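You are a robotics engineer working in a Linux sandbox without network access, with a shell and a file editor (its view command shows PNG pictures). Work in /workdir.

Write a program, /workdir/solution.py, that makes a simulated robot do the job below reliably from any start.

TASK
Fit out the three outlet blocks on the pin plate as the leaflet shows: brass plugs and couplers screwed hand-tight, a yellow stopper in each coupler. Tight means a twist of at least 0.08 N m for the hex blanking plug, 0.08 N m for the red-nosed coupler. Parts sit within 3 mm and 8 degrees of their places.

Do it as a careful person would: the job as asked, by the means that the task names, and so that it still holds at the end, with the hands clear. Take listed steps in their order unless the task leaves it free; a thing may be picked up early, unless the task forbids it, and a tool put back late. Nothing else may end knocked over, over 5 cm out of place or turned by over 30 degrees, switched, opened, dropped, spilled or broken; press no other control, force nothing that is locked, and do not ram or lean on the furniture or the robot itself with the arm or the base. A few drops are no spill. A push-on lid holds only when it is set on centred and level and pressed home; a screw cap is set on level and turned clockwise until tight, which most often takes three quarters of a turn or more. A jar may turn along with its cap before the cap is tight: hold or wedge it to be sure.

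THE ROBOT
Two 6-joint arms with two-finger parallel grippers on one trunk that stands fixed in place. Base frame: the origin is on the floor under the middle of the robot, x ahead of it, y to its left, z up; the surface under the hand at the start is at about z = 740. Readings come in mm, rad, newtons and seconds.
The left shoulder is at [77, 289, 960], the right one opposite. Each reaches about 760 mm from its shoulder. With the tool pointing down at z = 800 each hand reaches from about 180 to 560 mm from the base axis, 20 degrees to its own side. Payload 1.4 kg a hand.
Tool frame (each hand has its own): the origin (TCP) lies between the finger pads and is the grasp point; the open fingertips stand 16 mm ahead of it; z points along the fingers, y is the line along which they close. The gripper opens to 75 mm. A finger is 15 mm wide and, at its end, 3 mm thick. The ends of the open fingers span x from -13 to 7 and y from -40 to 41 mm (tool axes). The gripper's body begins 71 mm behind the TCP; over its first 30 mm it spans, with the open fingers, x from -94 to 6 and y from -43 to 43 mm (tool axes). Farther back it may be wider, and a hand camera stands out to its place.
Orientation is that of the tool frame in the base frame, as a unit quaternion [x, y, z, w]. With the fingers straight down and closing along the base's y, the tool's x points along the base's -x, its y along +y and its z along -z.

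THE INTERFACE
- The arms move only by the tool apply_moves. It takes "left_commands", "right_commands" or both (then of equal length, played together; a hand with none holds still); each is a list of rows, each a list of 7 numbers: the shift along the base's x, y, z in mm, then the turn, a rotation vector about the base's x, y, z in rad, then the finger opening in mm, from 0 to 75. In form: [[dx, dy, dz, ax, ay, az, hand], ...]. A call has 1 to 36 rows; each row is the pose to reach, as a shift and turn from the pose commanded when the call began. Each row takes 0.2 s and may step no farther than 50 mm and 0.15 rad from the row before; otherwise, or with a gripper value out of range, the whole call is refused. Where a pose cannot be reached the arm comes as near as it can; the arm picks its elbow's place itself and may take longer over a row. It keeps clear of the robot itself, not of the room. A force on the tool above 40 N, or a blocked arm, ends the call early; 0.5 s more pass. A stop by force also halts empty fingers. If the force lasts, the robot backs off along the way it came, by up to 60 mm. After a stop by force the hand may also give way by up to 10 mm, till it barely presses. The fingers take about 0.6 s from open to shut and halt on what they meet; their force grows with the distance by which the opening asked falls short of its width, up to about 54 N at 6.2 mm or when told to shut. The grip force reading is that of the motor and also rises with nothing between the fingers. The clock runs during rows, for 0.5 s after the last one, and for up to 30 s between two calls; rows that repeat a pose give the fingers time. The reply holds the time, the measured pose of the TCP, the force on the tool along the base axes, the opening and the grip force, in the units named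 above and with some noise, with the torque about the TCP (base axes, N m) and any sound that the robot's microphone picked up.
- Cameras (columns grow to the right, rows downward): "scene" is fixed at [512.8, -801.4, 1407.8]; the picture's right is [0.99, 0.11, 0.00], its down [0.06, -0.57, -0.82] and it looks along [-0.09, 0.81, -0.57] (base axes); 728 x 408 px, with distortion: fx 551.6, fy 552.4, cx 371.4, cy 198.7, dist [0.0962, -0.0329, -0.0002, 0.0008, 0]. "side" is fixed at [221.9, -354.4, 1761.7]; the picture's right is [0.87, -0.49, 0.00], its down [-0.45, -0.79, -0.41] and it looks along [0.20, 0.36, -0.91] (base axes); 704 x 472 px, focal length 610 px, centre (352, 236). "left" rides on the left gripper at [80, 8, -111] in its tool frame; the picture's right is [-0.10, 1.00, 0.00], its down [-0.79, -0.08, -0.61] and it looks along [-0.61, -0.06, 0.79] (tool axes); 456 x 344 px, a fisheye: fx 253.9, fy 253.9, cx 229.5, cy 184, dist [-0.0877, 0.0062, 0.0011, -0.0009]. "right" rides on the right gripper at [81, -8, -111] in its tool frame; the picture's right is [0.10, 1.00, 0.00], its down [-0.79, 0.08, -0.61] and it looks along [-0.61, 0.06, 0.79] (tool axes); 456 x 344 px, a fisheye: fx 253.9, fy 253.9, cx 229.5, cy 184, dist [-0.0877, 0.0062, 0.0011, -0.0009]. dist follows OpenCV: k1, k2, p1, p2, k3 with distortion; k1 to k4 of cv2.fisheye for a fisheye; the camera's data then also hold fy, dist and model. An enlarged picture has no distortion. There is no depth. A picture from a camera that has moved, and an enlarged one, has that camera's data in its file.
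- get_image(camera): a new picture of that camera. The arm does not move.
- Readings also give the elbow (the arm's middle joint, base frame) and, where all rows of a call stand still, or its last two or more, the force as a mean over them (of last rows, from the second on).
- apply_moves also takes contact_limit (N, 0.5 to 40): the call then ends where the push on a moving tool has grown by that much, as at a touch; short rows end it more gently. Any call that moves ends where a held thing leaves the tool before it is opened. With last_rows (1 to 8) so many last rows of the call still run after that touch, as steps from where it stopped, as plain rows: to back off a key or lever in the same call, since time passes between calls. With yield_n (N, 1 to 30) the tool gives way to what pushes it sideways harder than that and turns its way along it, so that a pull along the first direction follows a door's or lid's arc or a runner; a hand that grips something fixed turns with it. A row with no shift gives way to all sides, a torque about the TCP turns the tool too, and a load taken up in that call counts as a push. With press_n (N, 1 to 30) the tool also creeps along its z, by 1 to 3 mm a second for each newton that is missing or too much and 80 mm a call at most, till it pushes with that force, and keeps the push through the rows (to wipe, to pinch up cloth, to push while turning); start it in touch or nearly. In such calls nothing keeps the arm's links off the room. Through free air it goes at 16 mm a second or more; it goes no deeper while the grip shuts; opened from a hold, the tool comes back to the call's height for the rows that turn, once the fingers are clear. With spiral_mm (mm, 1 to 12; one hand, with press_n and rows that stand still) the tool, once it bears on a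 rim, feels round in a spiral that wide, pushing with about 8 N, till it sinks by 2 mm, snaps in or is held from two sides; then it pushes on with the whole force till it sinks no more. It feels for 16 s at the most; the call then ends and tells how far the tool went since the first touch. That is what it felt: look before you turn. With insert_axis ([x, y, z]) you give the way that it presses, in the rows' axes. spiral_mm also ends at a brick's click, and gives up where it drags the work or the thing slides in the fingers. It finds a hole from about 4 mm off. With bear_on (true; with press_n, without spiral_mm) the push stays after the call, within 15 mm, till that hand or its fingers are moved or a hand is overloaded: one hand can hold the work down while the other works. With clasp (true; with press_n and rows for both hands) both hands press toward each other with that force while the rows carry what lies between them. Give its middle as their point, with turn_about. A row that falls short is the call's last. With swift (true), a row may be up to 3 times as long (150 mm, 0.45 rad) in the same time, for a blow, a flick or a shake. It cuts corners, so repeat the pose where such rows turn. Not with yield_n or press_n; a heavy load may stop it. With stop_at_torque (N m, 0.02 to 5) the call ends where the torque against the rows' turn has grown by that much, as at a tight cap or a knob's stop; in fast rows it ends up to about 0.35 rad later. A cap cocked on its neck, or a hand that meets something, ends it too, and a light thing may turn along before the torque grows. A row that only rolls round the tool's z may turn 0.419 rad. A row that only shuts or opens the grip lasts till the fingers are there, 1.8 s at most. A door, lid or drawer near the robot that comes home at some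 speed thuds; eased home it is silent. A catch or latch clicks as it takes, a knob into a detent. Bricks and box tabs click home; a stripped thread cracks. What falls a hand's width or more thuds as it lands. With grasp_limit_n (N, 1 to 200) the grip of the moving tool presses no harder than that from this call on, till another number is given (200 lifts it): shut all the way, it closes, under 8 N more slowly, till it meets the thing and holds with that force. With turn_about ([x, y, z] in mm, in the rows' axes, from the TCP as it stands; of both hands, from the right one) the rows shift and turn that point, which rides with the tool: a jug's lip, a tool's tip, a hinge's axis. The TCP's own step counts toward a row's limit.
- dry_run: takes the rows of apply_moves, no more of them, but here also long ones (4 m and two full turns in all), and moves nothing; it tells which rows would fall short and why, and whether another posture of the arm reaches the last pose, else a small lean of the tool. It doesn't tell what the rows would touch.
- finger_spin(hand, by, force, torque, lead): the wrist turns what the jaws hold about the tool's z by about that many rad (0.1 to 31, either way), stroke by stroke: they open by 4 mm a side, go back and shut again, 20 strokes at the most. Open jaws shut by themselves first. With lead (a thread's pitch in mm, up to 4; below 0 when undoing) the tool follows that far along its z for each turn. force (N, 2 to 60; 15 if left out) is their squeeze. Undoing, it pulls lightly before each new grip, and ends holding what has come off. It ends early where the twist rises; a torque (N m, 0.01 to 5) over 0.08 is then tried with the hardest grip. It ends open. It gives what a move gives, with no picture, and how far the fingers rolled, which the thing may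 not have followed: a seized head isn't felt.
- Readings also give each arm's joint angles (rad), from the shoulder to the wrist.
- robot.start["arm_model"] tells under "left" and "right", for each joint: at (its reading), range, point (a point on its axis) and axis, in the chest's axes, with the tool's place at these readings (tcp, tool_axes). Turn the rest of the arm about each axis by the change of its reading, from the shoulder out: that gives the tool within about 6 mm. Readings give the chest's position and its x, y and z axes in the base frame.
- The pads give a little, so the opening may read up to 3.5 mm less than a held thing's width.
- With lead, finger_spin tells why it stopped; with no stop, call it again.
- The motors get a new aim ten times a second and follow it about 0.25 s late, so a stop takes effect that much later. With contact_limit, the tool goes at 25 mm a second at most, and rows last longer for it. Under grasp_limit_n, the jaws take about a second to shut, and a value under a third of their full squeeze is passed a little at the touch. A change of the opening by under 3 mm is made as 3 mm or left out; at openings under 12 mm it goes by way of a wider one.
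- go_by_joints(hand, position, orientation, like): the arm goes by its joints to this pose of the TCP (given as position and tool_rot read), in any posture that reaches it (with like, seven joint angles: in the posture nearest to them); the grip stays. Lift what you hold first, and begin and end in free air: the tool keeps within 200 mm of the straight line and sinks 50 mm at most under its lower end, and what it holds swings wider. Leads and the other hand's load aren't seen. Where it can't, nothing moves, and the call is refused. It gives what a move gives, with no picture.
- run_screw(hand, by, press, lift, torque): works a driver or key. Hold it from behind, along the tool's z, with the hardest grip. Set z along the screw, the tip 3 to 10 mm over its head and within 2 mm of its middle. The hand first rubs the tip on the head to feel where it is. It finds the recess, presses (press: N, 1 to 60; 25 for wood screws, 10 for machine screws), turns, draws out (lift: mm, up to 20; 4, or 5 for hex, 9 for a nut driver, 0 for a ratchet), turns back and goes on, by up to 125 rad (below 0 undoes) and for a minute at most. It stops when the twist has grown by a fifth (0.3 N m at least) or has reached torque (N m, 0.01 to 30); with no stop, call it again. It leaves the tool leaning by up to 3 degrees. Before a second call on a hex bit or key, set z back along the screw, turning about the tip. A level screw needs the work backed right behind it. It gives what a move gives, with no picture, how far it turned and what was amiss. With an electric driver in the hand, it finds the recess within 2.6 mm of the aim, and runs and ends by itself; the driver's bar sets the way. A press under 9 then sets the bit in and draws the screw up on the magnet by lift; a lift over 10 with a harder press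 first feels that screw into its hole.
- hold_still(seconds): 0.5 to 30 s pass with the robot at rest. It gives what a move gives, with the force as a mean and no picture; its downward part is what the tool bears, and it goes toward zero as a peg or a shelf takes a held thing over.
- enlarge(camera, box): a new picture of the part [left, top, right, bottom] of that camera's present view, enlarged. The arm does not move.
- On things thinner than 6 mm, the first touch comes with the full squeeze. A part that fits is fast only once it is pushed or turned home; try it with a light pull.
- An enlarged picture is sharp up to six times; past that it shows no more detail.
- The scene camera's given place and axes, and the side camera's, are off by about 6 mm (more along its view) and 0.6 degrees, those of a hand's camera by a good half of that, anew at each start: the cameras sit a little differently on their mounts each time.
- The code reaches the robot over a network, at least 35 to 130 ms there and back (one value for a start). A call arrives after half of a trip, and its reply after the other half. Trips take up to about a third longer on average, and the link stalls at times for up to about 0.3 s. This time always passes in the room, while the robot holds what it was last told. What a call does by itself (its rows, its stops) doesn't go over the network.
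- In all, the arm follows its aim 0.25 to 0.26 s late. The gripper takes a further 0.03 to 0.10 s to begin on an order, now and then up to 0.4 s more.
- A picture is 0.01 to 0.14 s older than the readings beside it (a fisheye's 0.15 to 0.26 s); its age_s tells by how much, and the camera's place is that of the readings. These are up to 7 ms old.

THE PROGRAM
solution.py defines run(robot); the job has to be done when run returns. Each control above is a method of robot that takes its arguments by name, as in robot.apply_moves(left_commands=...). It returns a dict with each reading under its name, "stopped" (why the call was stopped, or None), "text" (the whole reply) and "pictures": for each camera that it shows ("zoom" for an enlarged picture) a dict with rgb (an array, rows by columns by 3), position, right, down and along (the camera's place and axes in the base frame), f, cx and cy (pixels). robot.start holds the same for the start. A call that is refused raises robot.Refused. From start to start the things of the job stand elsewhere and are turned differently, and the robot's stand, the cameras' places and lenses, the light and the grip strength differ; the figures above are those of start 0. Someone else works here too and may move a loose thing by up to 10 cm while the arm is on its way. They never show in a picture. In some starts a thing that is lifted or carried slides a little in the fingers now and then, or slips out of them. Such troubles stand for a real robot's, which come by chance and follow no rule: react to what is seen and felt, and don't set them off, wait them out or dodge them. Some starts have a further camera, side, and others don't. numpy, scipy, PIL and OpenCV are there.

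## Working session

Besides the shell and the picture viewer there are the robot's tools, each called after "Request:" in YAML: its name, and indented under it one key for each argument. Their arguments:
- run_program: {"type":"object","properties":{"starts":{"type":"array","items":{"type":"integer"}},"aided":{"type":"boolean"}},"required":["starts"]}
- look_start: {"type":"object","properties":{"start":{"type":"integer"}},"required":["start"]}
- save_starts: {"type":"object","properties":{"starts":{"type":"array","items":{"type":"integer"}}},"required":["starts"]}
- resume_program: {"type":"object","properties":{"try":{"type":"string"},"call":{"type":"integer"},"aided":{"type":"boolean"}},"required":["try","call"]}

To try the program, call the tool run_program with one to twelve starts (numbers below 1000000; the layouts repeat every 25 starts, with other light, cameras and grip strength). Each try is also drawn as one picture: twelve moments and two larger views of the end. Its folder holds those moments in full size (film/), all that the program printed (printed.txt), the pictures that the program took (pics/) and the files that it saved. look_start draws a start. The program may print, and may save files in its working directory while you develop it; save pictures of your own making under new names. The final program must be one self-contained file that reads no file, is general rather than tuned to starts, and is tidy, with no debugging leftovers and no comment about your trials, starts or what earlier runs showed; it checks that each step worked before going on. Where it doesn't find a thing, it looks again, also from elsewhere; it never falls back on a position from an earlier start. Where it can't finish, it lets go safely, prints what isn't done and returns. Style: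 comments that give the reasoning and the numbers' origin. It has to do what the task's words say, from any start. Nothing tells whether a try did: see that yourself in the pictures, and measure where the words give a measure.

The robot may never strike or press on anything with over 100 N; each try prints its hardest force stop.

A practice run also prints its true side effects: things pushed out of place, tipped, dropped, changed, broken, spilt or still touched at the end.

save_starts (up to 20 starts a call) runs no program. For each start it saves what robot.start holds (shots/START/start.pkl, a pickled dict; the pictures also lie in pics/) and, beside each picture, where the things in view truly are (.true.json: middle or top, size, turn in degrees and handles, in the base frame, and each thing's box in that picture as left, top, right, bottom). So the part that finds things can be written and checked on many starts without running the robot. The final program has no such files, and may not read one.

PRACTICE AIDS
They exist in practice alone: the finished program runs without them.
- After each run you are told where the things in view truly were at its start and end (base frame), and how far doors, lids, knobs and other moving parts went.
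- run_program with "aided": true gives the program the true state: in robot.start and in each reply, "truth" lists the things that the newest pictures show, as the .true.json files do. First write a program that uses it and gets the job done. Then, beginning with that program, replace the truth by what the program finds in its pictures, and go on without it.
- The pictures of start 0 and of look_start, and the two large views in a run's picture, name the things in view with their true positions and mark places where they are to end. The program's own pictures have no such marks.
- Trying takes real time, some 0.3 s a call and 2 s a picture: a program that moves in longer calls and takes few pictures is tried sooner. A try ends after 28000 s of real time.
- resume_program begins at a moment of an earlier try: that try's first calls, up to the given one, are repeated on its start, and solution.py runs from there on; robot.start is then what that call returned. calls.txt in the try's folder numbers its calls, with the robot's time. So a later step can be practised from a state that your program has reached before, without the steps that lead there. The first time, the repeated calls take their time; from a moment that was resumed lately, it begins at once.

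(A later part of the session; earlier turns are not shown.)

```bash
cd /workdir && ls dev/src && wc -l dev/src/* && cat dev/src/60_job.py
```

```text
10_geometry.py
20_pictures.py
30_bench.py
35_shapes.py
37_finding.py
40_arm.py
45_scene.py
50_planning.py
60_job.py
   164 dev/src/10_geometry.py
   228 dev/src/20_pictures.py
    86 dev/src/30_bench.py
   152 dev/src/35_shapes.py
   162 dev/src/37_finding.py
   285 dev/src/40_arm.py
   187 dev/src/45_scene.py
   204 dev/src/50_planning.py
   602 dev/src/60_job.py
  2070 total


# ---------------------------------------------------------------- the job

FLAT = np.pi / 3  # of a hexagon
PITCH = 1.33  # 19 threads to the inch
PROUD = 2.2  # a part may seem this much too high: the 3 mm allowed, less what a picture errs by


def screwed(home, angle, height):
    """A part's pose, turned clockwise from `home` and at a height over it."""
    return shifted(home @ pose(rot(-angle * Z)), height * Z)


class Job:
    def __init__(self, robot):
        self.arms = [Arm(robot, hand) for hand in SIDE]
        self.arms[0].partner, self.arms[1].partner = self.arms[::-1]
        self.arm = self.arms[0]  # the one at work; the other is parked
        self.scene = Scene()
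        self.slots = [Slot(kind, seat) for kind in KINDS for seat in SEATS[::-1]]
        self.slot = self.slots[0]  # the one being filled
        self.goal = np.eye(4)  # the tool's pose at the work in hand
        self.lost_at = None  # where a thing was last, when it has gone

    # ---- getting about

    @staticmethod
    def parked(arm):
        return inverse(arm.side, pose(tool_turn(0), (250, 450 * arm.side, 1000)))

    def get_bearings(self):
        """Each arm finds its fingers and the board from high up, where there is nothing to run into."""
        for arm in self.arms:
            arm.partner.swing(self.parked(arm.partner))
            self.arm, fingers = arm, False
            for x, y, yaw in ((330, 150, 0), (330, 220, -0.5), (370, 60, 0), (300, 40, -0.6), (400, 200, 0.4), (330, -30, 0.3)):
                arm.swing(inverse(arm.side, pose(tool_turn(yaw * arm.side), (x, y * arm.side, 960))))
                fingers = fingers or arm.find_fingers()
                if fingers and arm.find_board():
                    break
            else:
                raise Trouble("the board was not found")
        feet = blend(*(arm.mounting(arm.errors) for arm in self.arms), 0.5)
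        self.scene.base = pose(rot(heading(feet[:3, 0]) * Z), feet[:3, 3] * [1, 1, 0])

    def travel(self, arm, q):
        """Takes an arm to joint angles, on the safest of some arches over the bench."""
        if arm is not self.arm:
            self.travel(self.arm, self.parked(self.arm))
            self.arm = arm
        start, relief = arm.q, Relief(self.scene)
        if arm.cargo:
            hull = apply(arm.held, arm.cargo.hull[::3])
            body = np.r_[hand_points(arm.opening, arm.opening), np.c_[hull, np.full(len(hull), 4)]]
        else:
            arm.grip, body = OPEN, hand_points(arm.opening, OPEN)
        body[:, 3] += 8  # fast moves cut corners

        def arch(detour, share):
            share = np.asarray(share, float)[..., None]
            along = ramp(share, 0.1, 0.9) if detour.any() else share
            return shifted(arm.tool_at(start + along * (q - start)), ramp(0.5 - np.abs(share - 0.5), 0, 0.2) * detour)

        def cost(detour):
            tools = arch(detour, np.linspace(0, 1, 31)[1:-1])
            room = joint_room(arm.joints_for(tools)).min() - min(joint_room(start), joint_room(q), 0.03)
            return np.sqrt((relief.danger(tools, body) ** 2).mean()) + 100 * (room < -0.01) + distance(detour) / 1000

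        detour = min(lattice([0, -40, -90, 40], [0], [0, 30, 70, 120]), key=cost)
        log('    travel', arm.hand, detour, cost(detour))  #D
        arm.sweep(lambda share: arm.joints_for(arch(detour, share)), 25 if arm.cargo else 34)

    def approach(self, arm, tool):
        self.goal = tool
        self.travel(arm, arm.joints_for(self.scene.above(tool, HOVER)))

    def withdraw(self):
        tool = self.arm.tool
        rise = min(self.goal[2, 3] + HOVER - tool[2, 3], HOVER)
        if rise > 12:
            self.arm.line(*(self.scene.above(tool, height) for height in np.linspace(12, rise, 3)), speed=10)

    # ---- looking

    def zoom(self, point, radius):
        picture = self.arm.masked(self.arm.enlarged(point, radius))
        picture.clear &= ~self.scene.behind_deck(picture.eye[:3, 3], picture.at_height(picture.grid(), TABLE_TOP))
        return picture

    def look(self):
        """Corrects the arm's pose by a wide picture. Gives the picture if that worked."""
        picture = self.arm.masked(self.arm.picture())
        return picture if self.arm.locate([picture], self.scene.landmarks) else None

    def scan(self, picture, tried):
        """Takes a closer look at whatever stands out in a wide picture, unless it is known or its place was `tried`."""
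        eye, points = picture.eye[:3, 3], picture.at_height(picture.grid(), BOARD_TOP + 10)
        usable = (cv2.erode(picture.clear, None, iterations=6) > 0) & within(points, WORK_AREA) & (distance(points, eye) < 380)
        usable &= ~self.scene.behind_deck(eye, points - 6 * self.scene.base[:3, 0])
        blue = cv2.GaussianBlur(picture.tints()[BLUE] * picture.clear, (0, 0), 3)
        # In such pictures a block's inlet gives 0.3 or more of blue, and the faintest part, a plug on wood, 0.1 of jumble.
        for kinds, strength, least, radius in ((KINDS[:1], blue, 0.15, 115), (KINDS[1:], picture.jumble(4), 0.08, 60)):
            for u, v in peaks(strength, least):
                point = points[v, u]
                if (not usable[v, u] or any(distance(point, place) < 10 for place in tried)
                        or any(thing.covers(eye, 2 * point - eye, 7) for thing in self.scene.things)):
                    continue
                zoom = self.zoom(point, radius)
                keep('scan', self.arm, zoom, at=point)  #D
                for kind in kinds:
                    likeness, T = recognise(zoom, kind, point, self.scene.things)
                    if likeness > 0.12: log('    scan', likeness, describe(kind, T))  #D
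                    if likeness > kind.sure and within(apply(T, kind.centre), WORK_AREA):
                        self.scene.add(Thing(kind, T, likeness))
                tried += [point] * (BLOCK not in kinds)

    def vantages(self, cells):
        """Safe poses from which to look over the bench: their arms, joint angles, cameras' places and the cells they show."""
        x, y, yaw, lean = lattice(np.arange(-150, 151, 75), np.arange(-320, 321, 80), np.arange(-90, 91, 30) * DEG,
                                  np.arange(-0.5, 0.6, 0.25)).T
        relief, views = Relief(self.scene), []
        for arm in self.arms:
            # The camera's view is free of the fingers at 15 degrees to the tool's z; 270 mm away, a part is 20 pixels wide.
            tools = placed(tool_turn(yaw, lean), arm.mount[:3, 3] + 270 * rot(-15 * DEG * Y)[:, 2], np.c_[x, y, BOARD_TOP + 0 * x])
            q, eyes, lens = arm.joints_for(tools), tools @ arm.mount, arm.masked(Picture(arm.lens, np.eye(4)))
            good = (joint_room(q) > 0.15) & (relief.danger(tools, hand_points(OPEN, OPEN) + [0, 0, 0, 20]) < 0.1)
            q, eyes, lens.clear = q[good], eyes[good], cv2.erode(lens.clear, None, iterations=20)
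            sights = cells - eyes[:, None, :3, 3]
            shown = (lens.sees(lens.pixels(sights @ eyes[:, :3, :3])) & (distance(sights) < 350) & (unit(sights)[..., 2] < -0.65)
                     & ~self.scene.behind_deck(eyes[:, None, :3, 3], cells - 15 * self.scene.base[:3, 0]))
            views += zip([arm] * len(q), q, eyes[:, :3, 3], shown)
        return [np.array(column) for column in zip(*views)]

    def go_to_best(self, arms, joints, worth):
        """Goes to the vantage that is worth most for the way there, and gives its number."""
        best = (worth / (3 + np.where(arms == self.arm, np.abs(joints - self.arm.q).max(1), 4))).argmax()
        self.travel(arms[best], joints[best])
        return best

    def search(self, near=None):
        """Looks over the bench, or round `near`, and goes on for a while if a thing is missing. Gives the pictures."""
        cells = lattice(np.arange(-190, 191, 38), np.arange(-380, 381, 38), [BOARD_TOP])
        arms, joints, eyes, shown = self.vantages(cells)
        sights = unit(cells - eyes[:, None])
        unseen = shown.any(0) & (True if near is None else distance(cells[:, :2], near[:2]) < 110)
        worth, enough = shown * (0.02 + unseen), 0.1 * unseen.sum()
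        pictures, tried = [], []
        for look in range(24):
            i = self.go_to_best(arms, joints, worth.sum(1))
            log('  view', arms[i].hand, eyes[i], 'gain', worth[i].sum(), 'unseen', unseen.sum())  #D
            picture = self.look()
            located = picture is not None
            if located:
                self.scan(picture, tried)
                pictures.append(picture)
                unseen &= ~shown[i]
            if unseen.sum() <= enough and (not self.scene.missing() or look >= 11 and self.scene.loose(self.slot.kind)):
                break
            # What was seen is worth little more, and nothing from the same side. Every so often all is tried anew.
            same_side = ramp(distance(sights, sights[i]), 0.6, 0.1)
            worth *= 1 - shown[i] * (0.85 * located + (1 - 0.85 * located) * same_side)
            tried *= look % 8 < 7
        log('  search over, missing', [kind.name for kind in self.scene.missing()])  #D
        return pictures

    def lose(self, thing, why="is no longer where it was"):
        """Forgets a thing, so that it is sought anew."""
        self.scene.things.remove(thing)
        self.lost_at = thing.centre
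        return Trouble(f"a {thing.kind.name} {why}")

    def find_again(self, thing, afresh):
        """Looks closely at a thing under the hand. `afresh` allows that it has been moved or lies otherwise."""
        located = self.look()
        zoom = self.zoom(thing.centre, thing.kind.size + (30 if afresh else 12))
        results = [follow_up(zoom, thing.kind, thing.pose, 14 if afresh else 7)]
        if afresh:
            results.append(recognise(zoom, thing.kind, thing.centre, self.scene.supposing(gone=[thing]).things))
        likeness, T = max(results, key=lambda result: result[0] - distance(result[1][:3, 3], thing.pose[:3, 3]) / 700)
        keep('again', self.arm, zoom, kind=thing.kind.name, was=thing.pose, found=T, likeness=likeness)  #D
        log('    again', [round(result[0], 2) for result in results], describe(thing.kind, T), 'moved', apply(T, thing.kind.centre) - thing.centre)  #D
        # A thing that is where it was expected needs less proof.
        if likeness < thing.kind.sure * (0.7 if distance(apply(T, thing.kind.centre), thing.centre) < 5 else 1):
            raise self.lose(thing)
        if not located:  # too little of the bench is in view, so the thing itself is the landmark
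            seen = apply(T, thing.kind.centre)
            self.arm.correct(seen, thing.centre)
            T = shifted(T, thing.centre - seen)
        thing.pose, thing.likeness = T, likeness

    def gauge(self, zoom=None, sunk=-1):
        """Measures how the held thing sits in the fingers: afresh, or as a slight correction in the given picture,
        where it is `sunk` so deep into a hole."""
        arm, kind = self.arm, self.arm.cargo.above(sunk)
        if arm.opening < EMPTY:
            raise Trouble(f"the {kind.name} has slipped out")
        centre, reach = apply(arm.held, kind.centre), 4 if zoom else 10
        picture = zoom or self.zoom(apply(arm.tool, centre), kind.size + 14)
        eye, picture.eye = picture.eye, arm.mount
        sight, level, bulk = unit(centre - arm.mount[:3, 3]), np.cross(arm.tool[2, :3], Y), kind.size / BLOCK.size
        unlikely = sight + 10 * level * (level @ sight)
        results = []
        # It may have slid, most likely up or down, or also turned between the pads; either has to look clearly better
        # than no change. The smaller it is, the less its distance and its tilt show.
        for T, play, handicap in ((arm.held, 0.5, 0), (slide(picture, kind, [arm.held], reach)[0][1], 2, 0.05),
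                                  (track(picture, kind, arm.held, reach, [0.07 * Y]), 2, 0.12)):
            T = shifted(T, -sight * (unlikely @ (apply(T, kind.centre) - centre)) / (unlikely @ sight))
            T = refine(picture, kind, T, play * np.array([np.cross(Y, sight), 0.4 * Y, bulk ** 1.5 * sight]),
                       play * bulk * np.diag([0.01, 0.02, 0.01]))
            results.append((likeness(picture, kind, T) - handicap, T))
        score, T = max(results, key=lambda result: result[0])
        log('    gauge', [round(result[0], 2) for result in results], 'shift', apply(T, kind.centre) - apply(arm.held, kind.centre), 'turn', np.degrees(rotvec(T[:3, :3] @ arm.held[:3, :3].T)), 'pinch', apply(inv(T), PINCH), 'w', arm.opening, describe(kind, arm.tool @ T))  #D
        picture.eye = eye
        if score > 0.3 * kind.sure:
            arm.held = T
        keep('gauge', arm, picture)  #D

    def holds_well(self):
        """The pads give by up to 3.5 mm, and a hexagon is 3 mm wider over its corners."""
        return abs(self.arm.opening - grip_width(self.arm.cargo, self.arm.held)) < 4.5

    def check_hold(self):
        if not self.holds_well():
            raise Trouble(f"the fingers have no proper hold of the {self.arm.cargo.name}")

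    # ---- taking and leaving

    def grasp(self, thing, tool, held):
        """Comes down on a thing, with a last look on the way, and grips it."""
        arm, kind, above = self.arm, thing.kind, self.scene.above
        arm.grip = grip_opening(kind, held)
        arm.line(above(tool, HOVER - 10), above(tool, CLOSE))
        if thing.fitted or self.scene.hidden(thing, (arm.tool @ arm.mount)[:3, 3]) > 0.2:
            self.look()
        else:
            pinch, before = apply(inv(held), PINCH), thing.pose
            self.find_again(thing, afresh=False)
            tool = shifted(tool, apply(thing.pose, pinch) - apply(before, pinch))
        arm.line(above(tool, 12), tool, speed=6)
        log('    at grasp', apply(inv(arm.tool) @ tool, PINCH) - PINCH)  #D
        arm.set_grip(0, kind.squeeze)
        log('    shut', apply(inv(arm.tool) @ tool, PINCH) - PINCH, 'w', arm.opening)  #D
        arm.cargo, arm.held = kind, shifted(held, (apply(inv(arm.tool) @ tool, PINCH) - PINCH) * [1, 0, 1])

    def drag(self, block):
        """Draws a block away from the deck, with the shut fingertips 4 mm deep in one of its ports."""
        turns = tool_turn(*lattice(round_about(24), np.arange(-30, 16, 15) * DEG).T).transpose(0, 2, 1)
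        hooks = np.concatenate([placed(turns, port, 12 * Z) for port in BLOCK.PORTS])
        relief = Relief(self.scene.supposing(gone=[block]))
        costs = np.array([rate(arm, relief, BLOCK, block.pose, hooks)[0] for arm in self.arms])
< truncated lines 272-322 >
...p_opening(kind, arm.held), arm.opening + 8), OPEN))
        self.withdraw()
        arm.set_grip(OPEN)

    def put_down(self, tool):
        arm, kind = self.arm, self.arm.cargo
        centre = apply(tool @ arm.held, kind.centre)
        self.approach(arm, tool)
        self.look()
        self.gauge()
        rest = grounded(kind, (tool @ arm.held)[:3, :3], np.r_[centre[:2], ground(centre)])
        tool = rest @ inv(arm.held)
        log('  put', describe(kind, rest), angles(tool))  #D
        arm.line(self.scene.above(tool, 14))
        self.look()
        arm.line(tool, speed=4)
        arm.bear(arm.joints_for(tool), -2.5 * Z)
        log('    down', (arm.tool - tool)[:3, 3], np.degrees(gap(tool, arm.tool)[3:]))  #D
        arm.bear(arm.q, 0 * Z)
        thing = Thing(kind, levelled(kind, arm.tool @ arm.held), 1)
        thing.may_stay = True
        self.scene.things.append(thing)
        self.let_go()
        self.find_again(thing, afresh=True)

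    # ---- fitting

    def register(self, slot):
        """Measures the held thing and its slot in one picture, so that the camera's errors cancel. Gives how far the
        thing's underside is from the slot's mouth."""
        arm, stack = self.arm, slot.stack(self.scene)
        arm.shaken()
        zoom = self.zoom((apply(slot.seat, BLOCK.HEIGHT * Z) + 2 * slot.mouth) / 3, 55 if stack else 85)
        self.gauge(zoom, min(slot.mouth[2] + 1 - (arm.tool @ arm.held)[2, 3], slot.depth - 0.3))
        arm.locate([zoom] if stack else [arm.masked(arm.picture()), zoom], lambda eye: self.scene.landmarks(eye, stack))
        log('    register', (arm.tool @ arm.held)[:3, 3] - slot.mouth, 'tilt', np.degrees((arm.tool @ arm.held)[:2, 2]), 'yaw', np.degrees(heading((arm.tool @ arm.held)[:3, 0])))  #D
        return (arm.tool @ arm.held)[:3, 3] - slot.mouth

    def seek(self, slot, home):
        """Brings the held thing into the slot's mouth.

        The joints stick and have play, so the hand cannot be set to within the millimetre that this needs. Instead
        the thing is stood on the rim and pushed, harder and harder, towards the middle, till it drops in.
        """
        arm = self.arm
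        entry = (3 if slot.threaded else slot.depth) / 2  # a thread drops only by its chamfers

        def joints(depth):
            return arm.joints_for(shifted(home, (slot.depth - depth) * Z) @ inv(arm.held))

        arm.line(arm.tool_at(joints(1)), speed=4)
        arm.bear(joints(1), -3.5 * Z)
        for overshoot in (1.5, 2.5, 3.5, 4, 4, 4):  # by the readings, which also show the joints' play
            off = self.register(slot)
            if off[2] < -entry and distance(off[:2]) < 2.5:
                return
            # If it seems to float over the rim, it is in truth farther along the line of sight.
            sight = slot.mouth - (arm.tool @ arm.mount)[:3, 3]
            way = unit((sight / sight[2] * np.clip(off[2], 0, 1) - off) * [1, 1, 0])
            for push in (1, 1.5, 2, 2.6, 3.2, 4.2):
                arm.bear(joints(2), push * way - 3.5 * Z)
                off = (arm.tool @ arm.held)[:3, 3] - slot.mouth
                log('      slide', push, off)  #D
                if off[2] < -entry or off @ way > overshoot:
                    break
            arm.bear(arm.q, -3.5 * Z)
        raise Trouble(f"{slot} did not go in")

    def insert(self, slot, tool):
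        """Takes the held thing to its slot and sets it in. Gives its pose when home."""
        arm, home = self.arm, tool @ self.arm.held
        log('  fit', slot, arm.hand, angles(tool))  #D
        self.approach(arm, tool)
        self.look()
        self.gauge()
        self.check_hold()
        arm.line(shifted(home, (slot.depth + 12) * Z) @ inv(arm.held), speed=10)
        self.look()
        self.register(slot)
        self.seek(slot, home)
        slot.thing = Thing(slot.kind, shifted(home, (slot.depth - 3) * Z), 1, fitted=True)
        self.scene.add(slot.thing)
        return home

    def retake(self, plan):
        """Grips a part that is in its slot already. Gives its pose when home."""
        thing = plan.slot.thing
        arm, held, home = plan.retake()
        angle = -heading((inv(home) @ thing.pose)[:3, 0]) % FLAT
        thing.pose = screwed(home, angle, thing.pose[2, 3] - home[2, 3])
        log('  retake', arm.hand, angles(thing.pose @ inv(held)))  #D
        self.approach(arm, thing.pose @ inv(held))
        self.look()
        self.grasp(thing, thing.pose @ inv(held), held)
        self.check_hold()
        return home

    def screw(self, slot, home):
        """Turns the held part down, stroke by stroke, till it has withstood the hand in two grips running."""
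        arm, kind, thing, stroke = self.arm, self.arm.cargo, slot.thing, STROKE * 2 * np.pi / len(SPINS)
        withstood = 0

        def path(start, end, pace):
            angles = np.linspace(start, end, int(abs(end - start) / pace) + 2)[1:]
            return [arm.joints_for(screwed(home, angle, height) @ inv(arm.held)) for angle in angles]

        def angle_of(T):
            return wrap(-heading((inv(home) @ T)[:3, 0]) - stroke / 2) + stroke / 2

        angle, height = angle_of(thing.pose), max(thing.pose[2, 3] - home[2, 3], 0)
        for count in range(18):
            # The last strokes are slow, for the stop acts a quarter of a second late.
            free = arm.follow(path(angle, stroke, 0.13 if height > 1.5 else 0.08), -3 * Z, rest=1, stop_at_torque=0.2)
            reached = stroke if free else angle_of(arm.tool @ arm.held)
            height = max(height - PITCH * (reached - angle) / (2 * np.pi), 0)
            log('    stroke', count, free, np.degrees([angle, reached]), 'height', height, (arm.tool @ arm.held - home)[:3, 3], 'w', arm.opening, 'T', arm.reply[arm.hand + '_ft_torque'] * np.array(10), 'lag', np.degrees(arm.aim - arm.q))  #D
            thing.pose = screwed(home, reached, height)
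            withstood = 0 if free else 1 + withstood * (reached - angle < 0.6)
            if withstood == 2:
                return
            # A new grip, a whole number of the hexagon's flats back.
            angle = (reached + 0.1) % FLAT - 0.1
            arm.follow(path(reached, reached, 1), rest=0)
            arm.set_grip(grip_opening(kind, arm.held))
            arm.held = placed(arm.held[:3, :3], np.r_[apply(inv(arm.held), PINCH)[:2], kind.pinch[2]], PINCH)
            arm.follow(path(reached, angle, 0.14))
            arm.set_grip(0, kind.squeeze)
            self.check_hold()
        raise Trouble(f"{slot} did not get tight")

    def press(self, slot, home):
        """Pushes the held thing down, harder and harder, till it is home."""
        arm = self.arm
        for force in (8, 14, 20):
            arm.bear(arm.joints_for(home @ inv(arm.held)), -force * Z)
            if self.register(slot)[2] < 1.5 - slot.depth:
                break
        arm.bear(arm.q, 0 * Z)

    def inspect(self, slot):
        """Looks from the side at what has been put into a slot, to see how far it has gone in."""
        thing, kind, stack = slot.thing, slot.kind, slot.stack(self.scene)
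        arms, joints, eyes, shown = self.vantages(np.array([thing.centre, slot.seat[:3, 3]]))
        hidden = sum(other.covers(thing.centre, eyes, 8) for other in self.scene.things if other not in [thing, *stack])
        worth = shown.all(1) * (hidden == 0) * ramp(distance(unit(thing.centre - eyes)[:, :2]), 0.3, 0.65)
        for _ in range(2):
            i = self.go_to_best(arms, joints, worth)
            self.look()
            zoom = self.zoom((thing.centre + apply(slot.seat, BLOCK.HEIGHT * Z)) / 2, 65)
            if stack:
                self.arm.locate([zoom], lambda eye: self.scene.landmarks(eye, stack))
            likeness, T = follow_in(zoom, kind.above(slot.depth - 0.3), shifted(thing.pose, (slot.home[2, 3] + 2 - thing.pose[2, 3]) * Z))
            off = apply(T, kind.centre) - apply(slot.home, kind.centre)
            keep('fitted', self.arm, zoom, kind=kind.name, found=T, likeness=likeness)  #D
            log('  inspect', likeness, off, 'slant', distance(unit(thing.centre - eyes[i])[:2]), describe(kind, T))  #D
            if likeness > 0.6 * kind.sure and distance(off[:2]) < 2.5 and T[2, 2] > np.cos(6 * DEG):
                thing.home = off[2] < PROUD
                thing.pose = screwed(slot.home, -heading(T[:3, 0]) * slot.threaded, 0 if thing.home else off[2])
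                return
            worth *= distance(eyes, eyes[i]) > 120
        slot.thing, slot.driven = None, False
        raise self.lose(thing)

    # ---- the steps in their order

    def foreseen(self, slot):
        """The scene with all that is to be fitted before a slot."""
        earlier = self.slots[:self.slots.index(slot)]
        return self.scene.supposing(added=[Thing(other.kind, other.home, 1, fitted=True) for other in earlier if not other.thing])

    def last_slot(self, kind):
        return [slot for slot in self.slots if slot.kind is kind][-1]

    def plan(self, kind):
        slot = self.slot if kind is self.slot.kind else self.last_slot(kind)
        return Plan(self.foreseen(slot), self.arms, slot)

    def choose(self, plan):
        """The thing to pick next: the easiest for the slot, unless another has to be moved first."""
        scene, kind, loose = self.scene, self.slot.kind, self.scene.loose(*KINDS)

        def cost(thing, scene=scene):
            return min(plan(thing.kind).pick(scene, thing)[0], 4 * HOPELESS)

        # Some places behind the plate are in reach only with the hand leaning low over it, and so only while it is bare.
        for thing in loose:
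            thing.may_stay = (thing.may_stay or thing.centre[0] < PLATE[1]
                              or cost(thing, self.foreseen(self.last_slot(thing.kind)).supposing(gone=loose))
                              < cost(thing, scene.supposing(gone=loose)) + 5)
        wanted = plan(kind).strays or [thing for thing in loose if not thing.may_stay] or scene.loose(kind)
        costs = {thing: cost(thing) for thing in wanted}
        thing = min(wanted, key=lambda thing: costs[thing] - 3 * thing.likeness)
        if costs[thing] > HOPELESS / 2:
            neighbours = [other for other in loose if other is not thing and distance(other.centre, thing.centre) < 120]
            if neighbours and cost(thing, scene.supposing(gone=neighbours)) < costs[thing] - 8:
                log('  neighbours of', describe(thing.kind, thing.pose), costs[thing])  #D
                return min(neighbours, key=lambda other: cost(thing, scene.supposing(gone=[other])) + cost(other) / 4
                           + distance(other.centre, thing.centre) / 20)
        return thing

    def advance(self, may_fit):
        """Does what has to be done next for the slot."""
        slot, plan = self.slot, functools.cache(self.plan)
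        if slot.thing:
            self.inspect(slot)
            slot.done = slot.thing.home and (slot.driven or not slot.threaded)
            if slot.done:
                return
            if slot.driven:
                slot.driven = False
                raise Trouble("it stands proud")
            home = self.retake(plan(slot.kind))
            if slot.thing.pose[2, 3] > slot.mouth[2] - 1:
                self.seek(slot, home)
        else:
            if not self.arm.cargo:
                if self.lost_at is not None or not self.scene.loose(slot.kind):
                    near, self.lost_at = self.lost_at, None
                    self.search(near)
                if not self.scene.loose(slot.kind):
                    raise Trouble(f"no {slot.kind.name} is to be found")
                thing = self.choose(plan)
                self.pick(plan(thing.kind), thing)
                if not self.arm.cargo:  # it had to be dragged clear first
                    return
            tool, fits = plan(self.arm.cargo).release(self.arm, may_fit and self.arm.cargo is slot.kind)
            if not fits:
                return self.put_down(tool)
            home = self.insert(slot, tool)
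        self.screw(slot, home) if slot.threaded else self.press(slot, home)
        slot.driven = True
        self.let_go()

    def recover(self):
        """Gets the hand clear after a step that failed. It keeps only a thing that it has lifted."""
        arm = self.arm
        arm.shaken()
        self.scene.misses.append(self.goal)
        if arm.cargo and not self.slot.thing:
            arm.set_grip(0, arm.cargo.squeeze)
            if arm.opening > EMPTY and (self.holds_well() or arm.tool[2, 3] > self.goal[2, 3] + 15):
                return self.withdraw()
            self.lost_at = apply(arm.tool @ arm.held, arm.cargo.centre)
        self.let_go() if arm.cargo else self.withdraw()

    def fill(self, slot):
        """Works at a slot till it is done or too much has gone wrong. A thing that twice failed to go in is gripped anew."""
        self.slot, troubles, in_this_grip, troubled = slot, 0, 0, False
        for _ in range(30):
            try:
                if troubled:
                    self.recover()
                if slot.done or troubles >= 8:
                    return
                troubled, in_this_grip = False, in_this_grip * bool(self.arm.cargo)
                self.advance(may_fit=in_this_grip < 2)
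            except Trouble as trouble:
                log('TROUBLE', trouble)  #D
                print(f"With {slot}: {trouble}.")
                troubles, in_this_grip, troubled = troubles + 1, in_this_grip + 1, True

    def survey(self):
        self.get_bearings()
        pictures = self.search()
        self.scene.find_deck(pictures)
        self.scene.find_leaflet(pictures)
        for thing in self.scene.things: log('  have', thing.likeness, describe(thing.kind, thing.pose))  #D

    def assemble(self):
        for slot in self.slots:
            if slot.done: continue  #D
            if all(other.done for other in self.slots if other.seat is slot.seat and other.kind in slot.bearers):
                checkpoint(self, 'slot%d' % self.slots.index(slot))  #D
                log('SLOT', self.slots.index(slot), slot)  #D
                self.fill(slot)
        # A stopper that is still in its place at the end shows that all under it is, too.
        for slot in self.slots[:-1]:
            if slot.kind is STOPPER and slot.done:
                slot.done = False
                self.fill(slot)

    def retire(self):
        """Leaves the hands empty and clear."""
        if self.arm.cargo:
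            self.put_down(self.plan(self.arm.cargo).release(self.arm, may_fit=False)[0])
        self.travel(self.arm, self.parked(self.arm))


def run(robot):
    robot = Spy(robot)  #D
    job = Job(robot)
    try:
        job.survey()
        job.assemble()
        job.retire()
    except Trouble as trouble:
        print(f"Stopped: {trouble}.")
    for slot in job.slots:
        if not slot.done:
            print(f"Not done: {slot}.")
    log('END')  #D
```

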